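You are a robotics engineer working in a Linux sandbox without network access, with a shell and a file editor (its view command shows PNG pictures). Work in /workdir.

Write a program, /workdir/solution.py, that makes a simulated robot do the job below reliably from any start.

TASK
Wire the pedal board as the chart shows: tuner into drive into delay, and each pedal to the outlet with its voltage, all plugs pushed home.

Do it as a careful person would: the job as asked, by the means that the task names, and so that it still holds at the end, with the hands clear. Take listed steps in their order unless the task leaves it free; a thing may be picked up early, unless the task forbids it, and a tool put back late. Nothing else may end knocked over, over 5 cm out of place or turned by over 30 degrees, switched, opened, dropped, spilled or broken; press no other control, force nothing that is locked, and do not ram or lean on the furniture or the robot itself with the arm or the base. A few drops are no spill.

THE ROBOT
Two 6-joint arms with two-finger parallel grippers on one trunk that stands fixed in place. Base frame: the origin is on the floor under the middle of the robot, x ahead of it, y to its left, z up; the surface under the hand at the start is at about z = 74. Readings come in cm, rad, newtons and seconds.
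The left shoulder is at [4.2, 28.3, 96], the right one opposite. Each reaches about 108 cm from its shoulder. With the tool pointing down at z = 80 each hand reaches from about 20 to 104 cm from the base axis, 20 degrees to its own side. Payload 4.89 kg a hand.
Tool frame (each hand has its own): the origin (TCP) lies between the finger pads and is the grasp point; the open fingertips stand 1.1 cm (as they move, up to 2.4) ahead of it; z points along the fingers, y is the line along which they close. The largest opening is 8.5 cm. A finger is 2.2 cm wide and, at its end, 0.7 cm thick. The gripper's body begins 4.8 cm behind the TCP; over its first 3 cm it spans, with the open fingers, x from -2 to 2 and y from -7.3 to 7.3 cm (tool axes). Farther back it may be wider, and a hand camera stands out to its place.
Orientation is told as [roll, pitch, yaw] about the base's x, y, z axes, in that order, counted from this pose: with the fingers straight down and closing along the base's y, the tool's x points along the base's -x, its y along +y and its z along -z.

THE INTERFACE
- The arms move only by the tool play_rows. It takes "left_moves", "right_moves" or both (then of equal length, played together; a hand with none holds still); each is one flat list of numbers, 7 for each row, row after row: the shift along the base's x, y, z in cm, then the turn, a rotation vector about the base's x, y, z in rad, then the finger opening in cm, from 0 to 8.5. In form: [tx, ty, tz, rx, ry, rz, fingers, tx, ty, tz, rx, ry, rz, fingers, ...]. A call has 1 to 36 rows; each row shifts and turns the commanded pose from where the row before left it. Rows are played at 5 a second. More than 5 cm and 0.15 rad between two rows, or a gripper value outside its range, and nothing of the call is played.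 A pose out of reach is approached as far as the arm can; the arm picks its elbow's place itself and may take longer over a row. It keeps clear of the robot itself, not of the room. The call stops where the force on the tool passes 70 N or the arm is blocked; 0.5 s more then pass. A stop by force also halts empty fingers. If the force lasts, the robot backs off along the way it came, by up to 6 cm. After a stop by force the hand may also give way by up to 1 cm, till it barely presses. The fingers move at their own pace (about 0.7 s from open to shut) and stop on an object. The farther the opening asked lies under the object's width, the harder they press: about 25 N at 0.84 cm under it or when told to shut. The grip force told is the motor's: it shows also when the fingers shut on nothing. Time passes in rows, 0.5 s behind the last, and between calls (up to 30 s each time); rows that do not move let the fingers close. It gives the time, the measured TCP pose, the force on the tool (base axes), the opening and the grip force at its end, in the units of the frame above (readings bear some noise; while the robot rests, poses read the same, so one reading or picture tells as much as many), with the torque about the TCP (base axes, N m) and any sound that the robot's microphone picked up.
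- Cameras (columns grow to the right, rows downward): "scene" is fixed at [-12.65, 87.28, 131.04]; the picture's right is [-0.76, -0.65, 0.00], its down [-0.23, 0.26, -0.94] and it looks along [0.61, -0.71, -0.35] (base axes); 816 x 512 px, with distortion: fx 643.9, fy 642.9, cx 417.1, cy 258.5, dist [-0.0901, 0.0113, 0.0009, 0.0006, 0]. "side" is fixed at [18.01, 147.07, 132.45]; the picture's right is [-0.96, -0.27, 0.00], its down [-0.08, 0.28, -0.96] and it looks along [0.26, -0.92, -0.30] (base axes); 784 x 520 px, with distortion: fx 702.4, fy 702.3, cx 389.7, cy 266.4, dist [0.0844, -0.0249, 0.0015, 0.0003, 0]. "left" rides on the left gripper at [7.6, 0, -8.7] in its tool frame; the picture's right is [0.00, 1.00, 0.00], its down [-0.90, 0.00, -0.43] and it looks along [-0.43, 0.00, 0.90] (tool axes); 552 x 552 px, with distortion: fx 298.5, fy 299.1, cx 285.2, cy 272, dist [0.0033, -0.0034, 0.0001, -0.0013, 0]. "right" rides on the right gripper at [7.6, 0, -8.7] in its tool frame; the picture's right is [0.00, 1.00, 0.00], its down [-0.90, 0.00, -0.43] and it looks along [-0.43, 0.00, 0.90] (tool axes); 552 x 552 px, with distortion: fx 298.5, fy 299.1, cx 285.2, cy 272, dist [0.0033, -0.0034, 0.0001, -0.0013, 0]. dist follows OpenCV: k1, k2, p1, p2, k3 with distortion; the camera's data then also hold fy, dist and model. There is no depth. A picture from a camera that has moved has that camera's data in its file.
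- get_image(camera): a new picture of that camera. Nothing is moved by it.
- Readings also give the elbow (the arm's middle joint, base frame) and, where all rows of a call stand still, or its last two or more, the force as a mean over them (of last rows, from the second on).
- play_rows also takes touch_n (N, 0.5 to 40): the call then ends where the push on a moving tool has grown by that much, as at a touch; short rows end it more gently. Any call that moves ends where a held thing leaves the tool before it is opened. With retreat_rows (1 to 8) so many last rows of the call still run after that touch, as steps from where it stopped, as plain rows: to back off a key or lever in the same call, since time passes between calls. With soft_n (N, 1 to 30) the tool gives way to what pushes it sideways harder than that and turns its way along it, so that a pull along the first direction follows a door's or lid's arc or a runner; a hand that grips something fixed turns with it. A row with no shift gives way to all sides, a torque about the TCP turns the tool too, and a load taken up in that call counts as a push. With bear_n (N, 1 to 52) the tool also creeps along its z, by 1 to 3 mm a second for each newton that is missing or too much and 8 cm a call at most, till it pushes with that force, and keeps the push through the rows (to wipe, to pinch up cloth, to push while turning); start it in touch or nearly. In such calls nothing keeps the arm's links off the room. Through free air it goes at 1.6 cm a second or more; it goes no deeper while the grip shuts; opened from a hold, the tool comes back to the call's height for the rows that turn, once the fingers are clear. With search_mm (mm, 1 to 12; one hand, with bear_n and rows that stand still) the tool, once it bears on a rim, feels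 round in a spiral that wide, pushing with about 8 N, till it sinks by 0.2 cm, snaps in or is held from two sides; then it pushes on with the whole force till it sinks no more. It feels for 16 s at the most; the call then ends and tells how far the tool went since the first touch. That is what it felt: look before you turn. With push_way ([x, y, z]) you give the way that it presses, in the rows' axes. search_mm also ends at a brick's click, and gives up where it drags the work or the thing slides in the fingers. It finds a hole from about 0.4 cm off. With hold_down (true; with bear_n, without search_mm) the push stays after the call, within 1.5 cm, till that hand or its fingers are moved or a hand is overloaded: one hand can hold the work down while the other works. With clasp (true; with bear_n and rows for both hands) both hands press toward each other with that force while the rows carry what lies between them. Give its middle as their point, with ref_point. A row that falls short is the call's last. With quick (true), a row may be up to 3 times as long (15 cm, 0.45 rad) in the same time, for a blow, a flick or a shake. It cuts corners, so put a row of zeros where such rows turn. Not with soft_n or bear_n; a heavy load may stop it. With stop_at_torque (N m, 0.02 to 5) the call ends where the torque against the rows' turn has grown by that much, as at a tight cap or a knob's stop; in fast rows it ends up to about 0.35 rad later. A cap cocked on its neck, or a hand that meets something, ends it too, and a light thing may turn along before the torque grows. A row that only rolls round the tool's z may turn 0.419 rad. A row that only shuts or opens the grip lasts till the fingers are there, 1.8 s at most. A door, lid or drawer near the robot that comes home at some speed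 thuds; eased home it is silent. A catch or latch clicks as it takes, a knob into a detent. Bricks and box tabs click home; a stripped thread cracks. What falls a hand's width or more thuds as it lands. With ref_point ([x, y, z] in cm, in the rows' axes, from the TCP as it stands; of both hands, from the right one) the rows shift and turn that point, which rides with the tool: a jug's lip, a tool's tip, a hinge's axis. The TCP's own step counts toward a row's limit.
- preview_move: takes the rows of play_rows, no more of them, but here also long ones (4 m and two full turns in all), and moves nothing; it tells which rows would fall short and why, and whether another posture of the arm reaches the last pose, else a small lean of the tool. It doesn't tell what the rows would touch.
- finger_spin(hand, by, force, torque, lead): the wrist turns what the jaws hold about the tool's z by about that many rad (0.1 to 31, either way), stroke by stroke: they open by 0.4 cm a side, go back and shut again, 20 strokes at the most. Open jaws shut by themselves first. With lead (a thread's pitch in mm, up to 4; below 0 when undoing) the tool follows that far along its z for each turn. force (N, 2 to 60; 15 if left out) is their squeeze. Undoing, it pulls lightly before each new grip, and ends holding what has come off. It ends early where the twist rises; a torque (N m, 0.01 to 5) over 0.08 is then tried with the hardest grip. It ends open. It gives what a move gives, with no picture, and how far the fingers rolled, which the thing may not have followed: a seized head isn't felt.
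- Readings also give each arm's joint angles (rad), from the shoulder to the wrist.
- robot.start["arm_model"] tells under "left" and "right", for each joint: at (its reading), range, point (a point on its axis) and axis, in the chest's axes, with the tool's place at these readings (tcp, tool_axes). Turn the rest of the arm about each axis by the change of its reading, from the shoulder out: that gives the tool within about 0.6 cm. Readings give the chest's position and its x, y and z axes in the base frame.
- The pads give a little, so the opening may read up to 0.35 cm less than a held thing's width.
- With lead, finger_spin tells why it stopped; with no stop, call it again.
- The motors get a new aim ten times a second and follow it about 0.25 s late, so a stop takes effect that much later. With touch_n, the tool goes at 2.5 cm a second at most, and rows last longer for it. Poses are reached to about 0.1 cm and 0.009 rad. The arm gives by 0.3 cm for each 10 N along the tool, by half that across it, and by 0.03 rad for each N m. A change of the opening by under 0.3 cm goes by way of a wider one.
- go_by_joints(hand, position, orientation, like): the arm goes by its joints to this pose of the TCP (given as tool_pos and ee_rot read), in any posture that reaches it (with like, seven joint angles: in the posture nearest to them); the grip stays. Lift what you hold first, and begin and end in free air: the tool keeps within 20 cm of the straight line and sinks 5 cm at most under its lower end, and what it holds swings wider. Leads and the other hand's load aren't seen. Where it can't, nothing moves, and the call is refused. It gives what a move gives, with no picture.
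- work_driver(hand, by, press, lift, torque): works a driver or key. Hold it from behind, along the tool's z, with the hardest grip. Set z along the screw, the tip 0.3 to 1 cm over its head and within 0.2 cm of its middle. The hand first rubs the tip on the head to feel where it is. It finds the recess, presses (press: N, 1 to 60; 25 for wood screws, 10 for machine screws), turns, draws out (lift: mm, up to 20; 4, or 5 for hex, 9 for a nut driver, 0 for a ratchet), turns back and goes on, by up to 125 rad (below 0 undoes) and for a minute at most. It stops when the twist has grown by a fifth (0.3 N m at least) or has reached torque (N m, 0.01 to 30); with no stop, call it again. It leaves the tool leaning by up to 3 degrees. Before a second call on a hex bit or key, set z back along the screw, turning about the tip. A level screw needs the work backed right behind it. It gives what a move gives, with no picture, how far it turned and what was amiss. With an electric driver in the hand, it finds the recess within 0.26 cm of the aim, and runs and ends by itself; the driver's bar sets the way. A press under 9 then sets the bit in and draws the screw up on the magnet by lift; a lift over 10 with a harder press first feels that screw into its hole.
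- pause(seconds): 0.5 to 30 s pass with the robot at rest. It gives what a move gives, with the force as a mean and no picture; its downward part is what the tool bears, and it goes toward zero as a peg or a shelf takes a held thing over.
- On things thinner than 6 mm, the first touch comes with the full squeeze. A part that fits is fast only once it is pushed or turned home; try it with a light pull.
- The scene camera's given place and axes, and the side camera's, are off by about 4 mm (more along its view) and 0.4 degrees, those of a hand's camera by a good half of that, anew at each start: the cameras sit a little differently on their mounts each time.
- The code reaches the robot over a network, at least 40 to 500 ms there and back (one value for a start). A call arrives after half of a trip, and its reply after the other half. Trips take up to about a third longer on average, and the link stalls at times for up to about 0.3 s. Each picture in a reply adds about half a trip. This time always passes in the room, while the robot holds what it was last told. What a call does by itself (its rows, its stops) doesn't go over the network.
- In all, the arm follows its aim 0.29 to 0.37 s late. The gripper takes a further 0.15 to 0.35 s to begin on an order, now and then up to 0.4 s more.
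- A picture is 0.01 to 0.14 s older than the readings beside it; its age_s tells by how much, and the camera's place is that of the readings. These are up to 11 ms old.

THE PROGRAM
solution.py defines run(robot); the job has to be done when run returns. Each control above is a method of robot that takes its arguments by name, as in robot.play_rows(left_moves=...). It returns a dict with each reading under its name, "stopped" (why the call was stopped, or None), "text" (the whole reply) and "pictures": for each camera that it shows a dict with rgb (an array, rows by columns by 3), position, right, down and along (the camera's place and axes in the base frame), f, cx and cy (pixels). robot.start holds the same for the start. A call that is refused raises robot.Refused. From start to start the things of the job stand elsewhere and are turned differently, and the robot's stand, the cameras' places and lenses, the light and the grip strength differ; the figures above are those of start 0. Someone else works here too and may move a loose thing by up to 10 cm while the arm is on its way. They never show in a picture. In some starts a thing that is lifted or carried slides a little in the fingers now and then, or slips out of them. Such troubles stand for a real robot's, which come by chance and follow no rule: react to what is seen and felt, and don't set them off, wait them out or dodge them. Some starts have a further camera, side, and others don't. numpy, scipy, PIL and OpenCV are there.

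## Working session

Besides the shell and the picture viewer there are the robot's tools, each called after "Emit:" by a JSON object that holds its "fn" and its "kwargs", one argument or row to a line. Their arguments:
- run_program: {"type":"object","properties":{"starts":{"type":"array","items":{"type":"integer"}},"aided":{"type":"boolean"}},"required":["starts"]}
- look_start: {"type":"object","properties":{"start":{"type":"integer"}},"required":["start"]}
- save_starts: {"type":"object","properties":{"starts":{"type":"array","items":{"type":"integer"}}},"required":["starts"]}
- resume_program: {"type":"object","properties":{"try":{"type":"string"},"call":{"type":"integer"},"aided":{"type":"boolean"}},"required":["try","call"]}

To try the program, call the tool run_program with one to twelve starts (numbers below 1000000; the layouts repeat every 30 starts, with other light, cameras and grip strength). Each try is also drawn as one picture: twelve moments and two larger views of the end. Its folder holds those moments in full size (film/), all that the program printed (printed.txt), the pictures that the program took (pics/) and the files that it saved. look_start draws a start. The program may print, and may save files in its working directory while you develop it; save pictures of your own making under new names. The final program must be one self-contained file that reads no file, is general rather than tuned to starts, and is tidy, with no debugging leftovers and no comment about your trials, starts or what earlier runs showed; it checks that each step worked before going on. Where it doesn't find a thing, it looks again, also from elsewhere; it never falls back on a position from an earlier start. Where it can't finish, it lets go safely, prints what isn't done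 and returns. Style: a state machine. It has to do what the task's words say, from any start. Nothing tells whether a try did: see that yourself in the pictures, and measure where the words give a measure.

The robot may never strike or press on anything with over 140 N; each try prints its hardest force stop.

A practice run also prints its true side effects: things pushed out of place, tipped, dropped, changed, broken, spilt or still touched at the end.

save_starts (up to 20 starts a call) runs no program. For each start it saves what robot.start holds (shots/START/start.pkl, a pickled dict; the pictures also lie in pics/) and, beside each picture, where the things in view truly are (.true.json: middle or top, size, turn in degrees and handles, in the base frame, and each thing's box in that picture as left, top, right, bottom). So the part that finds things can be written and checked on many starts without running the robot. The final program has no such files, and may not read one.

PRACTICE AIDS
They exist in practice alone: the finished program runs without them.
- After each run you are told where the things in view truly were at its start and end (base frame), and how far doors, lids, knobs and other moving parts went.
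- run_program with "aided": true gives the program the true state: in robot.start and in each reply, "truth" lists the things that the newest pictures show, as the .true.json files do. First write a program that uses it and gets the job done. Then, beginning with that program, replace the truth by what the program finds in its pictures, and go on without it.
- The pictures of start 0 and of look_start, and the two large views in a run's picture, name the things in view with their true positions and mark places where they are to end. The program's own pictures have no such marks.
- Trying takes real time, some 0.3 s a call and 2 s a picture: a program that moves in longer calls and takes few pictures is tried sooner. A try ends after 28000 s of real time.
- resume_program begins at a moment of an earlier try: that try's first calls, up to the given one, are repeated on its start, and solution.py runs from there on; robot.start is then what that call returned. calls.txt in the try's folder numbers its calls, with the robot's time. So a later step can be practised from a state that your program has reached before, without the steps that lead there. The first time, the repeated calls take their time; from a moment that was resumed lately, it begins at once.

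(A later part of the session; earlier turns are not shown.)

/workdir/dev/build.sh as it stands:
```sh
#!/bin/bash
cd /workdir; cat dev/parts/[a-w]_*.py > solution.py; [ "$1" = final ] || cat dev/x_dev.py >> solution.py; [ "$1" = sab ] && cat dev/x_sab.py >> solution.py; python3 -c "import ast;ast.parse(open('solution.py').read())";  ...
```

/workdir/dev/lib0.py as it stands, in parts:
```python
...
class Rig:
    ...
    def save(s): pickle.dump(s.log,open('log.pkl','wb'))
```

```bash
cd /workdir && sed -n 38,92p runs/012_start21/calls.txt | tr '\n' ';'; python3 - <<'EOF'
import numpy as np, glob, cv2
from PIL import Image
def load(run,n):
    im=np.array(Image.open(glob.glob(f"runs/012_start{run}/pics/{n}_*.png")[0]).convert("RGB")); cv2.putText(im,f"{run}:{n}",(5,30),0,1,(255,255,0),2); return im
ims=[load(21,n) for n in ("050","056","077","079","095","097")]
Image.fromarray(np.vstack([np.hstack(ims[:3]),np.hstack(ims[3:])])).save("dev/m1.png")
EOF
```

```text
38 61.3 s get_image;39 65.2 s play_rows;40 65.3 s get_image;41 68.5 s play_rows;42 72.5 s play_rows;43 74.2 s play_rows;44 76.4 s play_rows;45 76.5 s get_image;46 78.8 s play_rows;47 81.0 s play_rows;48 82.2 s play_rows;49 84.1 s play_rows;50 85.3 s play_rows;51 87.1 s play_rows;52 88.3 s play_rows;53 90.1 s play_rows;54 93.3 s play_rows;55 94.7 s play_rows;56 96.1 s play_rows;57 97.1 s play_rows;58 98.7 s play_rows;59 100.1 s play_rows;60 101.8 s play_rows;61 102.0 s get_image;62 103.3 s play_rows;63 103.4 s get_image;64 104.5 s play_rows;65 106.6 s play_rows;66 109.4 s play_rows;67 111.1 s play_rows;68 114.0 s play_rows;69 115.5 s play_rows;70 116.9 s play_rows;71 118.3 s play_rows;72 119.3 s play_rows;73 121.1 s play_rows;74 122.3 s play_rows;75 124.0 s play_rows;76 124.2 s get_image;77 125.5 s play_rows;78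 125.6 s get_image;79 126.7 s play_rows;80 128.8 s play_rows;81 131.6 s play_rows;82 133.0 s play_rows;83 135.2 s play_rows;84 136.2 s play_rows;85 138.0 s play_rows;86 139.2 s play_rows;87 141.4 s play_rows;88 141.6 s get_image;89 146.4 s play_rows;90 146.6 s get_image;91 149.1 s play_rows;92 149.2 s get_image;
```

View /workdir/dev/m1.png

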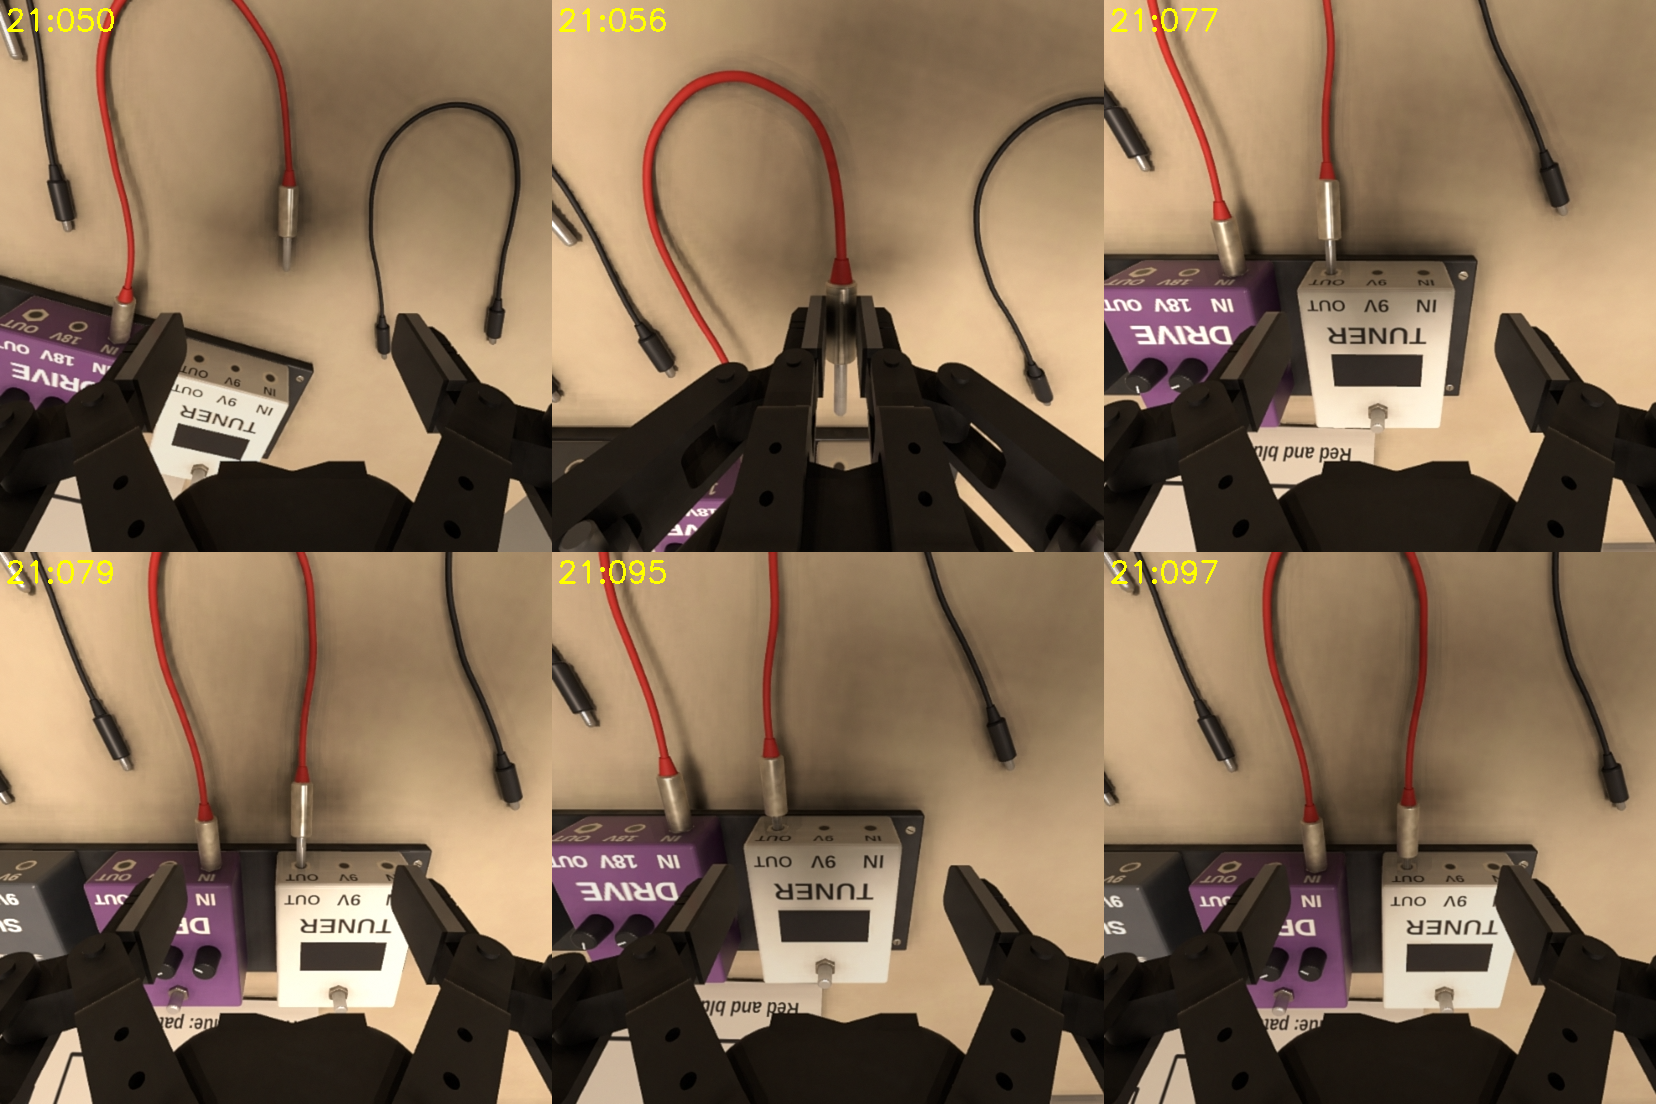

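```bash
cd /workdir && cp solution.py dev/final_v1.py && cat dev/x_dev.py && cat dev/tr.sh && dev/build.sh
```

```text
# ---- development wrapper ----
class Spy:
    def __init__(s,r): s.r=r; s.start=r.start; s.log=[]; s.Refused=r.Refused; s.state=''; s.t=0; s.out=open('trace.txt','w')
    def play_rows(s,**k):
        o=s.r.play_rows(**k); s.t=o['time_s']; s.log.append(dict({a:b for a,b in o.items() if a!='pictures'},state=s.state,args=k))
        hs=[h for h in HANDS if h+'_moves' in k]
        s.out.write(f"   {len(s.log)} "+' | '.join(f"{h[0]} {o[h+'_tool_pos']} {o[h+'_ee_rot'][2]:.2f} F{o.get(h+'_mean force',o[h+'_force'])} w{o[h+'_gripper_width']}" for h in hs)+f" {o.get('heard','')} {o['stopped'] or ''}\n"); s.out.flush()
        return o
    def get_image(s,**k):
        o=s.r.get_image(**k); s.n=getattr(s,'n',0)+1; c=k['camera']; pic=dict(o['pictures'][c]); pic['png']=cv2.imencode('.png',pic.pop('rgb'))[1]
        s.log.append(dict(o,pictures={c:pic},camera=c,state=s.state)); s.out.write(f"   {len(s.log)} pic {c} #{s.n} {o.get('heard','')}\n"); return o
def run(robot):
    import pickle,traceback
    robot=Spy(robot); W=Wiring(robot); seq=[]
    if "sabotage" in globals(): sabotage(W,robot)
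    def spied(name):
        f=getattr(W,name)
        def g():
            robot.state=name; c=W.choice
            info=f"{c.socket} {c.plug.colour} {np.round(c.plug.front[:2],1)} yaw {c.plug.yaw:.2f} sc {c.plug.score:.2f} sure {c.sure:.1f}" if c and name not in('choose','check','finish') else ''
            if name=='insert': info+=f" seat {np.round(W.seat,2)} drop {W.drop:.2f}"
            robot.out.write(f"{name} t={robot.t} {info}\n"); seq.append(name); return f()
        g.__name__=name; setattr(W,name,g)
    for n in 'find_board find_sockets measure_sockets choose inspect uncover tow grasp carry insert release verify press set_down check finish'.split(): spied(n)
    import builtins; P=builtins.print
    globals()['print']=lambda *a: (robot.out.write('## '+' '.join(map(str,a))+'\n'), None if str(a[0]).endswith(': home') else P(*a))
    try: W.run()
    except Exception: P(traceback.format_exc()[-900:])
    finally:
        P(robot.t,dict(Counter(n for n in seq if n in('choose','uncover','tow','grasp','insert','verify','press','set_down'))))
        pickle.dump(robot.log,open('log.pkl','wb'))
        if W.board: pickle.dump((W.board.middle,W.board.yaw,W.arms.mounts),open('cal.pkl','wb'))
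        robot.out.close()
#!/bin/bash
# compact trace: states with picture numbers
awk '/^   /{ if($2=="pic") printf " %s", $4; else if($0~/stopped/) printf " STOP"; if($0~/snap/) printf " snap"; else if ($0~/thud|click|crack/) printf " SOUND"; next} /^(carry|release|grasp)/{printf " | %s",$1; next} /^(insert)/{printf " | insert%s",substr($0,index($0," seat")); next} /^(uncover|tow)/{printf " | %s",$1; next} /^inspect/{$2="";printf " | %s",$0; next} /^choose/{printf "\n%s",$0; next} {printf " | %s",$0}END{print ""}' /workdir/runs/$1/trace.txt | sed 's/seat \[0. 0. 0.\] //'
1490 solution.py
```

Emit:
{"fn": "run_program", "kwargs": {
  "starts": [21,22,23,26]
}}

```text
start 21: the program ran to its end; ended at 490 s after 240 calls; force stops 0; side effects: none; picture: runs/013_start21/film.png
truly, at the start (base frame, cm): red patch lead middle [59.5, 7.0, 74.3]; jack plug middle [69.2, 15.3, 74.7], turned -71.0 degrees; jack plug middle [72.3, 6.2, 74.7], turned -71.0 degrees; blue patch lead middle [53.2, -13.0, 74.3]; jack plug middle [62.1, -3.8, 74.7], turned -66.0 degrees; jack plug middle [66.2, -13.2, 74.7], turned -70.0 degrees; power lead middle [64.5, 26.4, 74.2]; power plug middle [71.5, 36.0, 74.6], turned -60.0 degrees; power plug middle [76.3, 27.7, 74.6], turned -60.0 degrees; power lead middle [64.0, -7.0, 74.2]; power plug middle [73.3, 0.4, 74.6], turned -75.0 degrees; power plug middle [75.8, -8.9, 74.6], turned -75.0 degrees; power lead middle [64.3, -32.7, 74.2]; power plug middle [76.1, -31.3, 74.6], turned -107.0 degrees; power plug middle [73.3, -40.5, 74.6], turned -107.0 degrees
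truly, at the end (base frame, cm): red patch lead middle [69.0, 9.7, 75.7]; jack plug middle [80.7, 13.0, 77.4], turned -90.0 degrees; jack plug middle [80.7, 6.8, 77.4], turned -90.0 degrees; blue patch lead middle [70.0, -8.9, 75.9]; jack plug middle [80.7, 0.8, 77.4], turned -90.0 degrees; jack plug middle [80.7, -18.8, 77.4], turned -90.0 degrees; power lead middle [70.4, 5.0, 76.3]; power plug middle [80.1, 16.0, 77.4], turned -90.0 degrees; power plug middle [80.1, -6.0, 77.4], turned -90.0 degrees; power lead middle [70.4, -5.1, 75.5]; power plug middle [80.1, 3.8, 77.4], turned -90.0 degrees; power plug middle [80.1, -12.0, 77.4], turned -90.0 degrees; power lead middle [69.5, -15.3, 75.7]; power plug middle [80.1, -9.0, 77.4], turned -90.0 degrees; power plug middle [80.1, -21.8, 77.4], turned -90.0 degrees
All ten plugs are home.
490.3 {'choose': 16, 'grasp': 10, 'insert': 10, 'uncover': 4, 'tow': 2}

start 22: the program ran to its end; ended at 558 s after 256 calls; force stops 0; side effects: none; picture: runs/013_start22/film.png
truly, at the start (base frame, cm): red patch lead middle [54.5, 17.7, 74.3]; jack plug middle [67.0, 20.2, 74.7], turned -101.0 degrees; jack plug middle [65.2, 10.8, 74.7], turned -101.0 degrees; blue patch lead middle [58.2, -8.8, 74.4]; jack plug middle [67.2, 1.3, 74.7], turned -71.0 degrees; jack plug middle [70.2, -7.8, 74.7], turned -71.0 degrees; power lead middle [52.7, 33.0, 74.2]; power plug middle [63.8, 37.2, 74.6], turned -93.0 degrees; power plug middle [63.3, 27.6, 74.6], turned -93.0 degrees; power lead middle [54.2, 2.1, 74.2]; power plug middle [65.0, 6.9, 74.6], turned -90.0 degrees; power plug middle [65.0, -2.7, 74.6], turned -90.0 degrees; power lead middle [45.0, -18.5, 73.6]; power plug middle [54.9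, -12.2, 74.6], turned -81.0 degrees; power plug middle [56.4, -21.5, 74.6], turned -81.0 degrees
truly, at the end (base frame, cm): red patch lead middle [64.0, 14.7, 75.7]; jack plug middle [75.7, 18.0, 77.4], turned -90.0 degrees; jack plug middle [75.7, 11.8, 77.4], turned -90.0 degrees; blue patch lead middle [65.0, -4.8, 75.9]; jack plug middle [75.7, 5.8, 77.4], turned -90.0 degrees; jack plug middle [75.7, -13.8, 77.4], turned -90.0 degrees; power lead middle [65.4, 9.8, 76.4]; power plug middle [75.1, 21.0, 77.4], turned -90.0 degrees; power plug middle [75.1, -1.0, 77.4], turned -90.0 degrees; power lead middle [64.7, 0.9, 75.7]; power plug middle [75.1, 8.8, 77.4], turned -90.0 degrees; power plug middle [75.1, -7.0, 77.4], turned -90.0 degrees; power lead middle [64.5, -10.7, 75.8]; power plug middle [75.1, -4.0, 77.4], turned -90.0 degrees; power plug middle [75.1, -16.8, 77.4], turned -90.0 degrees
All ten plugs are home.
557.4 {'choose': 16, 'grasp': 10, 'insert': 10, 'uncover': 4, 'tow': 3, 'verify': 1, 'press': 1}

start 23: the program ran to its end; ended at 621 s after 299 calls; force stops 0; side effects: none; picture: runs/013_start23/film.png
truly, at the start (base frame, cm): red patch lead middle [55.8, 5.1, 74.4]; jack plug middle [66.6, 11.8, 74.7], turned -80.0 degrees; jack plug middle [68.3, 2.4, 74.7], turned -80.0 degrees; blue patch lead middle [53.5, -16.3, 74.3]; jack plug middle [63.7, -8.5, 74.7], turned -74.0 degrees; jack plug middle [66.2, -17.8, 74.7], turned -74.0 degrees; power lead middle [63.3, 9.5, 74.2]; power plug middle [72.6, 16.9, 74.6], turned -75.0 degrees; power plug middle [75.1, 7.6, 74.6], turned -75.0 degrees; power lead middle [64.8, -12.2, 74.2]; power plug middle [74.5, -6.1, 74.6], turned -78.0 degrees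; power plug middle [76.6, -15.4, 74.6], turned -78.0 degrees; power lead middle [62.1, -31.7, 74.2]; power plug middle [71.8, -24.8, 74.6], turned -79.0 degrees; power plug middle [73.7, -34.2, 74.6], turned -79.0 degrees
truly, at the end (base frame, cm): red patch lead middle [69.0, 4.6, 75.7]; jack plug middle [80.7, 8.0, 77.4], turned -90.0 degrees; jack plug middle [80.7, 1.8, 77.4], turned -90.0 degrees; blue patch lead middle [70.0, -13.6, 75.6]; jack plug middle [80.7, -4.2, 77.4], turned -90.0 degrees; jack plug middle [80.7, -23.8, 77.4], turned -90.0 degrees; power lead middle [70.5, 0.3, 76.0]; power plug middle [80.1, 11.0, 77.4], turned -90.0 degrees; power plug middle [80.1, -11.0, 77.4], turned -90.0 degrees; power lead middle [73.9, -7.2, 76.0]; power plug middle [80.1, -1.2, 77.4], turned -90.0 degrees; power plug middle [80.1, -17.0, 77.4], turned -90.0 degrees; power lead middle [69.5, -20.2, 75.6]; power plug middle [80.1, -14.0, 77.4], turned -90.0 degrees; power plug middle [80.1, -26.8, 77.4], turned -90.0 degrees
All ten plugs are home.
620.9 {'choose': 19, 'grasp': 10, 'insert': 10, 'uncover': 6, 'tow': 3, 'verify': 2, 'press': 1}

start 26: the program ran to its end; ended at 1686 s after 393 calls; force stops 1, the hardest at 70 N; side effects: none; picture: runs/013_start26/film.png
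truly, at the start (base frame, cm): red patch lead middle [51.6, 17.7, 74.4]; jack plug middle [63.2, 23.2, 74.7], turned -86.0 degrees; jack plug middle [63.8, 13.6, 74.7], turned -86.0 degrees; blue patch lead middle [46.7, -1.2, 74.1]; jack plug middle [59.1, 1.8, 74.7], turned -98.0 degrees; jack plug middle [57.8, -7.6, 74.7], turned -98.0 degrees; power lead middle [52.2, 22.7, 74.2]; power plug middle [63.0, 27.7, 74.6], turned -90.0 degrees; power plug middle [63.1, 18.1, 74.6], turned -90.0 degrees; power lead middle [57.7, 0.8, 74.3]; power plug middle [67.1, 3.6, 74.6], turned -80.0 degrees; power plug middle [68.8, -5.9, 74.6], turned -80.0 degrees; power lead middle [60.1, -24.9, 74.2]; power plug middle [71.5, -21.6, 74.6], turned -98.0 degrees; power plug middle [70.2, -31.1, 74.6], turned -98.0 degrees
truly, at the end (base frame, cm): red patch lead middle [64.0, 14.8, 75.8]; jack plug middle [75.7, 18.0, 77.4], turned -90.0 degrees; jack plug middle [75.7, 11.8, 77.4], turned -91.0 degrees; blue patch lead middle [68.7, -1.2, 78.8]; jack plug middle [75.7, 5.8, 77.4], turned -90.0 degrees; jack plug middle [75.7, -13.8, 77.4], turned -91.0 degrees; power lead middle [52.2, 22.7, 74.2]; power plug middle [63.0, 27.7, 74.6], turned -90.0 degrees; power plug middle [63.1, 18.1, 74.6], turned -90.0 degrees; power lead middle [68.9, 1.5, 79.1]; power plug middle [75.0, 8.8, 77.6], turned -93.0 degrees; power plug middle [74.3, -8.0, 74.7], turned 32.0 degrees; power lead middle [60.1, -24.9, 74.2]; power plug middle [71.5, -21.6, 74.6], turned -98.0 degrees; power plug middle [70.2, -31.1, 74.6], turned -98.0 degrees
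Not done: no plug is home in supply 18V, supply 12V, delay 12V, tuner 9V, supply 9V.
1685.9 {'choose': 29, 'grasp': 7, 'insert': 6, 'uncover': 6, 'tow': 13, 'set_down': 1, 'verify': 3, 'press': 2}
```

```bash
cd /workdir && dev/tr.sh 013_start26; cat dev/pics.py
```

```text
 | find_board t=0  #1 #2 | find_sockets t=1.4  #3 | measure_sockets t=4.3  #4 #5 #6 #7 #8 #9 #10 #11
choose t=30.1  #12 | inspect  drive in red [64.7 13.7] yaw 0.08 sc 0.93 sure 1.0 #13 | grasp | carry #14 | insert drop 1.80 snap | release | ## drive in: home
choose t=61.8  #15 | inspect  tuner out red [64.3 24.4] yaw 0.51 sc 0.86 sure 4.7 #16 | grasp | carry #17 | insert drop 1.83 snap | release | ## tuner out: home
choose t=93.5  #18 | inspect  delay in blue [58.6 -7.7] yaw -0.14 sc 1.02 sure 1.0 #19 | grasp | carry #20 | insert drop 1.71 snap | release | ## delay in: home
choose t=124.6  #21 | inspect  drive out blue [60.4 1.8] yaw 0.54 sc 0.83 sure 4.6 #22 | uncover #23
choose t=158.9  #24 | inspect  drive out blue [61.1 1.4] yaw 0.92 sc 0.86 sure 4.6 #25 | grasp | carry #26 | insert drop 1.78 snap | release | ## drive out: home
choose t=192.6  #27 | inspect  drive 18V black [69.8 -5. ] yaw 0.39 sc 1.01 sure 1.0 #28 | grasp | carry #29 | insert drop 1.93 snap | release | ## drive 18V: home
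choose t=224.2  #30 | inspect  supply 18V black [66.6 4. ] yaw 0.68 sc 0.80 sure 2.0 #31 | uncover | tow #32 STOP
choose t=257.8  #33 | inspect  supply 18V black [65.4 6.5] yaw 0.97 sc 0.73 sure 1.9 #34 | uncover | tow #35 STOP
choose t=283.3  #36 | inspect  supply 18V black [65.4 6.4] yaw 0.95 sc 0.75 sure 2.0 #37 | tow #38 STOP
choose t=310.4  #39 | inspect  supply 18V black [65.6 6.4] yaw 0.98 sc 0.78 sure 2.2 #40 | uncover | tow #41 STOP
choose t=335.7  #42 | inspect  supply 18V black [65.6 6.3] yaw 1.01 sc 0.78 sure 2.1 #43 | grasp | carry STOP | set_down t=361.2 supply 18V black [65.7  6.4] yaw 1.00 sc 0.80 sure 2.1
choose t=373.1  | check t=373.1  #44 #45 #46 #47 | verify t=394.4 drive 18V black [76.5  8.8] yaw 0.00 sc 0.00 sure 1.0 #48 #49 | press t=416.3 drive 18V black [76.5  8.8] yaw 0.00 sc 0.00 sure 1.0 | release | verify t=507.2 drive 18V black [76.5  8.8] yaw 0.00 sc 0.00 sure 1.0 #50 #51
choose t=528.1  #52 #53 #54 | inspect  drive 18V black [62.1 6.3] yaw 1.51 sc 0.95 sure 1.0 #55 | grasp | carry #56 | insert drop 1.93 STOP | release | verify t=712.3 drive 18V black [62.2  6.5] yaw 1.42 sc 1.04 sure 1.0 #57 #58 | press t=726.6 drive 18V black [76.3  8.8] yaw 0.00 sc 1.04 sure 1.0 snap | release | ## drive 18V: home
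choose t=835.2  #59 | inspect  supply 18V black [75.7 -8.3] yaw -1.36 sc 0.80 sure 1.0 #60
choose t=863.7  #61 #62 #63 #64 | tow #65
choose t=925.9  #66 #67 #68 #69 #70 #71 #72 | inspect  supply 18V black [ 75.1 -22.6] yaw -1.72 sc 0.83 sure 0.3 #73
choose t=1150.2  #74 #75 #76 #77 | tow #78
choose t=1296.3  #79 #80 #81 #82 | tow
choose t=1318.7  #83 #84 #85 | inspect  supply 18V black [75.1 -0.3] yaw -1.71 sc 0.85 sure 1.0 #86
choose t=1344.8  #87 #88 #89 #90 | tow #91
choose t=1374.1  #92 #93 #94 #95 | inspect  supply 18V black [75.1 -5. ] yaw 1.71 sc 0.86 sure 0.4 #96 | uncover #97
choose t=1433.8  #98 #99 #100 | inspect  supply 18V black [75.2 -4.6] yaw 1.62 sc 0.85 sure 1.0 #101 | uncover | tow
choose t=1457.5  #102 #103 #104 #105 | inspect  supply 18V black [74.5 -3.2] yaw 1.80 sc 0.81 sure 1.0 #106 | tow
choose t=1491.1  #107 | inspect  supply 18V black [75.7 -8.4] yaw -1.37 sc 0.81 sure 1.0 #108
choose t=1504.6  #109 #110 #111 | inspect  supply 18V black [75.1 -2.5] yaw -1.72 sc 0.82 sure 1.0 #112
choose t=1529.8  #113 #114 #115 #116 | tow
choose t=1555.1  #117 #118 #119 #120 | tow #121
choose t=1604.3  #122 #123 #124 #125 #126 #127 #128 | tow #129
choose t=1671.3  | check t=1671.3  #130 #131 #132 | finish t=1682.4  | ## Not done: no plug is home in supply 18V, supply 12V, delay 12V, tuner 9V, supply 9V.
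# usage: pics.py run cols scale k1 k2 ...   (picture numbers as in trace.txt)
import sys; sys.path.insert(0,'/workdir/dev')
from lib import *
V,b=runviews(sys.argv[1]); ims=[]
for k in sys.argv[4:]:
    v=V[int(k)-1]; i=v['view'].rgb.copy(); cv2.putText(i,f"#{k} {v['state']} {v['hand']}",(5,545),0,0.7,(0,255,0),2); ims.append(i)
sheet(ims,int(sys.argv[2]),'/workdir/dev/m1.png',float(sys.argv[3]))
```

View /workdir/runs/013_start26/film.png

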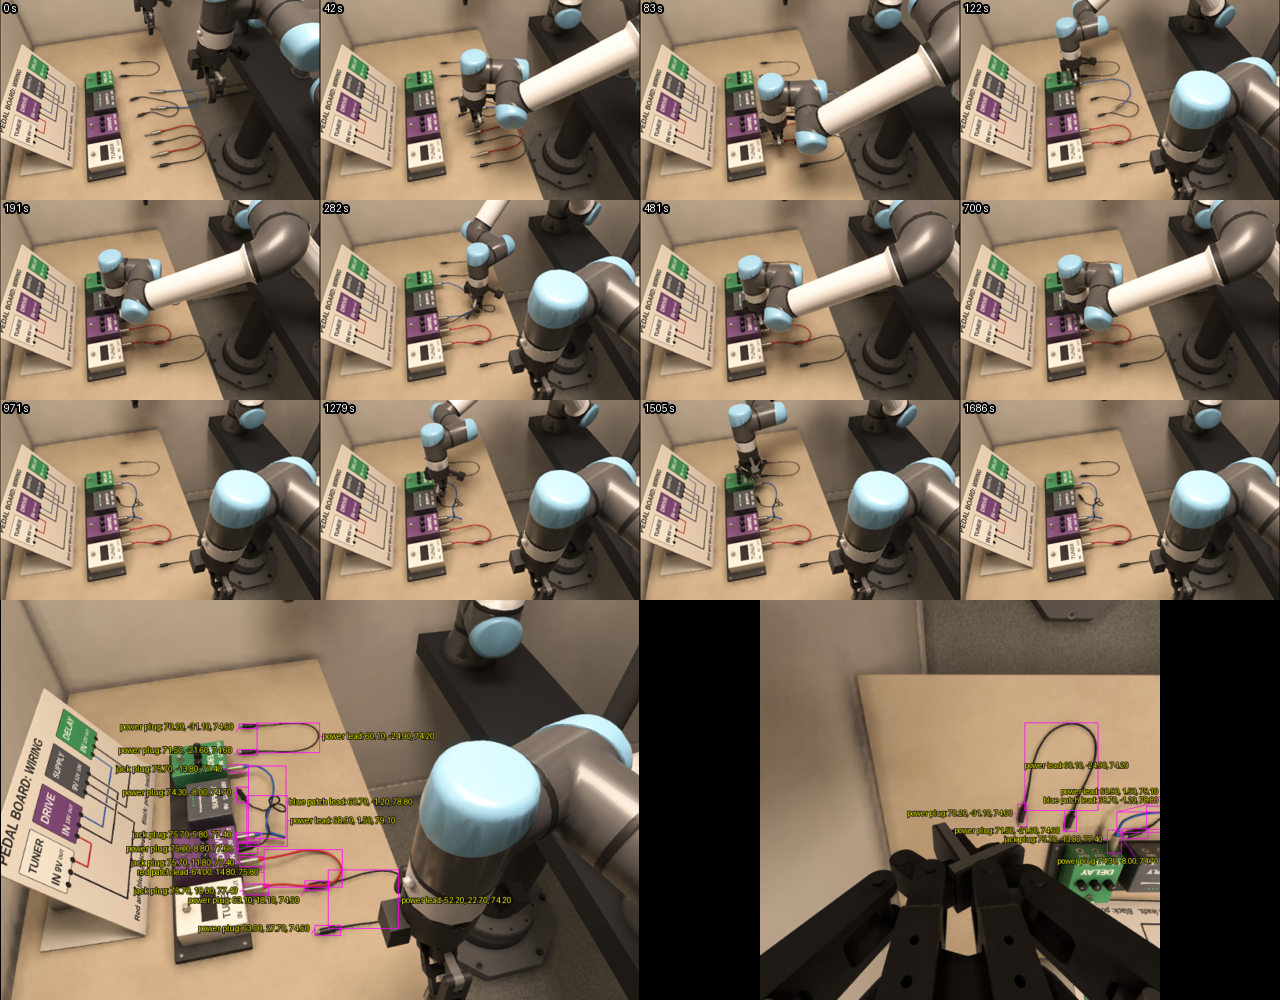

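```bash
cd /workdir && python3 dev/pics.py 013_start26 4 0.8 18 21 22 23 24 25 26 27 28 29 30 31 && cp dev/m1.png dev/m2.png && python3 dev/pics.py 013_start26 4 0.8 32 33 34 35 36 39 42 43 45 46 52 59; grep -n "" runs/013_start26/trace.txt | sed -n '/choose t=192.6/,/choose t=373/p' | cut -c1-190
```

```text
129:choose t=192.6 
130:   95 l [61.44, 0.96, 101.97] 0.00 F[0.4, 0.3, 0.6] w8.5  
131:   96 pic left #27 
132:inspect t=194.7 drive 18V black [69.8 -5. ] yaw 0.39 sc 1.01 sure 1.0
133:   97 l [70.2, -4.86, 87.06] 0.39 F[0.2, 0.2, -0.1] w8.5  
134:   98 pic left #28 
135:grasp t=201.1 drive 18V black [69.9 -5.1] yaw 0.39 sc 1.01 sure 1.0
136:   99 l [68.42, -5.65, 82.98] 0.40 F[0.08, -0.28, -0.34] w1.83  
137:   100 l [68.32, -5.69, 76.53] 0.39 F[0.07, -0.22, 0.02] w1.83  
138:   101 l [68.32, -5.69, 76.53] 0.39 F[0.7, -0.3, -0.4] w1.17  
139:carry t=209.7 drive 18V black [69.9 -5.1] yaw 0.39 sc 1.01 sure 1.0
140:   102 l [65.92, 8.86, 82.04] 0.01 F[0.4, 0.0, 0.3] w1.17  
141:   103 pic left #29 
142:insert t=212.9 drive 18V black [69.9 -5.1] yaw 0.39 sc 1.01 sure 1.0 seat [0. 0. 0.] drop 1.93
143:   104 l [72.51, 8.75, 79.44] 0.01 F[0.1, 0.0, -0.6] w1.17  
144:   105 l [74.28, 8.79, 79.37] -0.00 F[-2.95, 0.21, -1.55] w1.17  
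145:   106 l [75.01, 8.79, 79.38] -0.00 F[-15.89, 2.78, 1.88] w1.17 snap 
146:release t=219.8 drive 18V black [69.9 -5.1] yaw 0.39 sc 1.01 sure 1.0
147:   107 l [74.99, 8.79, 79.36] -0.00 F[-4.5, 0.8, 0.2] w1.17  
148:   108 l [74.98, 8.8, 79.36] -0.00 F[-0.44, -0.09, 0.01] w2.01  
149:   109 l [75.13, 8.77, 84.1] -0.00 F[-0.2, -0.2, -1.3] w2.01  
150:## drive 18V: home
151:choose t=224.2 
152:   110 l [61.46, 1.23, 102.18] 0.00 F[-0.8, 0.1, 0.3] w8.52  
153:   111 pic left #30 
154:inspect t=226.5 supply 18V black [66.6  4. ] yaw 0.68 sc 0.80 sure 2.0
155:   112 l [56.55, 46.13, 102.12] 0.00 F[0.9, -0.6, -0.7] w8.52 | r [67.05, 4.35, 87.02] 0.68 F[0.0, -0.4, 0.1] w8.55  
156:   113 pic right #31 
157:uncover t=234.7 supply 18V black [66.6  4. ] yaw 0.68 sc 0.80 sure 2.0
158:tow t=234.7 supply 18V black [66.6  4. ] yaw 0.68 sc 0.80 sure 2.0
159:   114 r [62.27, -3.56, 87.0] 0.06 F[-0.7, -0.5, 0.6] w8.55  
160:   115 pic right #32 
161:   116 r [58.27, -3.91, 83.03] 0.06 F[-0.31, 0.28, -0.61] w1.21  
162:   117 r [58.31, -3.88, 76.45] 0.06 F[-0.31, 0.11, 1.2] w1.21  
163:   118 r [58.3, -3.88, 76.43] 0.06 F[-0.7, 0.1, 2.1] w0.27  
164:   119 r [52.9, 4.54, 76.75] -0.43 F[2.5, 0.7, -0.2] w0.27  stopped in row 24 (right hand): the force on the tool changed by as much as was asked; the commanded pose now lies on the row'
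165:   120 r [52.81, 4.42, 76.74] -0.43 F[0.1, 0.0, -0.3] w2.03  
166:   121 r [52.83, 4.43, 84.06] -0.43 F[0.0, -0.9, -1.0] w2.03  
167:choose t=257.8 
168:   122 r [61.53, 1.18, 101.99] -0.00 F[0.7, -0.8, -0.5] w8.52  
169:   123 pic right #33 
170:inspect t=259.7 supply 18V black [65.4  6.5] yaw 0.97 sc 0.73 sure 1.9
171:   124 r [65.63, 6.77, 87.0] 0.97 F[-0.4, -0.6, -0.9] w8.52  
172:   125 pic right #34 
173:uncover t=266.2 supply 18V black [65.4  6.5] yaw 0.97 sc 0.73 sure 1.9
174:tow t=266.2 supply 18V black [65.4  6.5] yaw 0.97 sc 0.73 sure 1.9
175:   126 r [62.87, 0.5, 87.07] -0.50 F[-0.4, 0.9, 0.3] w8.52  
176:   127 pic right #35 
177:   128 r [59.37, 2.5, 83.11] -0.50 F[-0.05, 0.14, -0.13] w1.22  
178:   129 r [59.3, 2.47, 76.7] -0.50 F[-2.87, -0.35, 9.14] w1.22  stopped in row 16 (right hand): the force on the tool changed by as much as was asked; the commanded pose now lies on the r
179:   130 r [59.33, 2.48, 76.68] -0.50 F[2.0, 0.0, 3.4] w2.09  
180:   131 r [59.28, 2.47, 83.97] -0.50 F[-0.4, -0.4, 0.1] w2.09  
181:choose t=283.3 
182:   132 r [61.55, 1.22, 102.07] 0.00 F[-1.1, 0.4, -0.3] w8.53  
183:   133 pic right #36 
184:inspect t=285.2 supply 18V black [65.4  6.4] yaw 0.95 sc 0.75 sure 2.0
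185:   134 r [65.7, 6.66, 87.14] 0.95 F[0.0, 0.3, 0.8] w8.53  
186:   135 pic right #37 
187:tow t=291.8 supply 18V black [65.4  6.4] yaw 0.95 sc 0.75 sure 2.0
188:   136 r [62.08, 2.1, 87.06] 0.35 F[0.2, 0.5, 0.3] w8.53  
189:   137 pic right #38 
190:   138 r [58.38, 0.64, 83.03] 0.35 F[0.04, -0.22, -0.39] w1.19  
191:   139 r [58.43, 0.74, 76.42] 0.35 F[0.06, 0.4, 2.39] w1.17  
192:   140 r [58.44, 0.72, 76.41] 0.35 F[-0.5, -0.4, 2.9] w0.22  
193:   141 r [57.15, 1.71, 76.85] 0.35 F[3.0, 1.4, -0.1] w0.22  stopped in row 7 (right hand): the force on the tool changed by as much as was asked; the commanded pose now lies on the row's
194:   142 r [57.01, 1.53, 76.67] 0.35 F[0.98, 0.19, -0.08] w2.06  
195:   143 r [57.0, 1.52, 84.15] 0.35 F[0.4, -0.3, 0.1] w2.06  
196:choose t=310.4 
197:   144 r [61.43, 1.09, 102.08] 0.00 F[0.4, 0.2, 0.5] w8.51  
198:   145 pic right #39 
199:inspect t=312.3 supply 18V black [65.6  6.4] yaw 0.98 sc 0.78 sure 2.2
200:   146 r [65.84, 6.84, 86.97] 0.98 F[0.7, -0.4, -0.1] w8.51  
201:   147 pic right #40 
202:uncover t=319.1 supply 18V black [65.6  6.4] yaw 0.98 sc 0.78 sure 2.2
203:tow t=319.1 supply 18V black [65.6  6.4] yaw 0.98 sc 0.78 sure 2.2
204:   148 r [63.2, 0.88, 87.06] -0.34 F[0.0, -0.4, 0.2] w8.51  
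205:   149 pic right #41 
206:   150 r [59.42, 2.29, 83.09] -0.34 F[0.08, 0.05, -0.31] w1.23  
207:   151 r [59.45, 2.26, 76.72] -0.34 F[-2.08, -0.62, 9.45] w1.23  stopped in row 16 (right hand): the force on the tool changed by as much as was asked; the commanded pose now lies on the
208:   152 r [59.48, 2.27, 76.7] -0.34 F[1.3, 1.6, 2.7] w2.06  
209:   153 r [59.46, 2.33, 84.0] -0.34 F[0.2, 0.9, -0.7] w2.06  
210:choose t=335.7 
211:   154 r [61.42, 1.08, 102.01] 0.00 F[0.1, -0.2, 0.5] w8.52  
212:   155 pic right #42 
213:inspect t=337.7 supply 18V black [65.6  6.3] yaw 1.01 sc 0.78 sure 2.1
214:   156 r [65.87, 6.7, 87.0] 1.01 F[0.7, -1.2, -0.6] w8.52  
215:   157 pic right #43 
216:grasp t=344.5 supply 18V black [65.7  6.4] yaw 1.00 sc 0.80 sure 2.1
217:   158 r [64.83, 5.06, 83.03] 1.00 F[0.11, -0.07, -0.43] w1.87  
218:   159 r [65.02, 5.13, 76.78] 1.00 F[1.93, 1.26, 7.11] w1.91  
219:   160 r [65.12, 5.04, 76.82] 1.00 F[4.37, -0.01, 8.31] w1.12  
220:carry t=357.9 supply 18V black [65.7  6.4] yaw 1.00 sc 0.80 sure 2.1
221:   161 r [65.57, 1.21, 82.04] 0.68 F[-0.3, -0.3, 1.1] w0.67 pop stopped in row 8 (right hand): the force on the tool passed its limit at 70 N (the readings are from after the stop); the 
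222:   162 r [65.58, 1.21, 82.03] 0.68 F[0.3, 0.6, 0.5] w0.73  
223:set_down t=361.2 supply 18V black [65.7  6.4] yaw 1.00 sc 0.80 sure 2.1
224:   163 r [67.45, -6.07, 78.41] 0.00 F[0.1, -0.6, -0.3] w0.73  
225:   164 r [67.47, -6.08, 76.55] 0.00 F[0.8, -0.2, 0.0] w0.73  
226:   165 r [67.47, -6.07, 76.55] 0.00 F[-0.4, -1.2, 0.2] w1.14  
227:   166 r [67.45, -6.02, 84.04] -0.00 F[-0.3, 0.1, -0.2] w1.14  
228:choose t=373.1 
```

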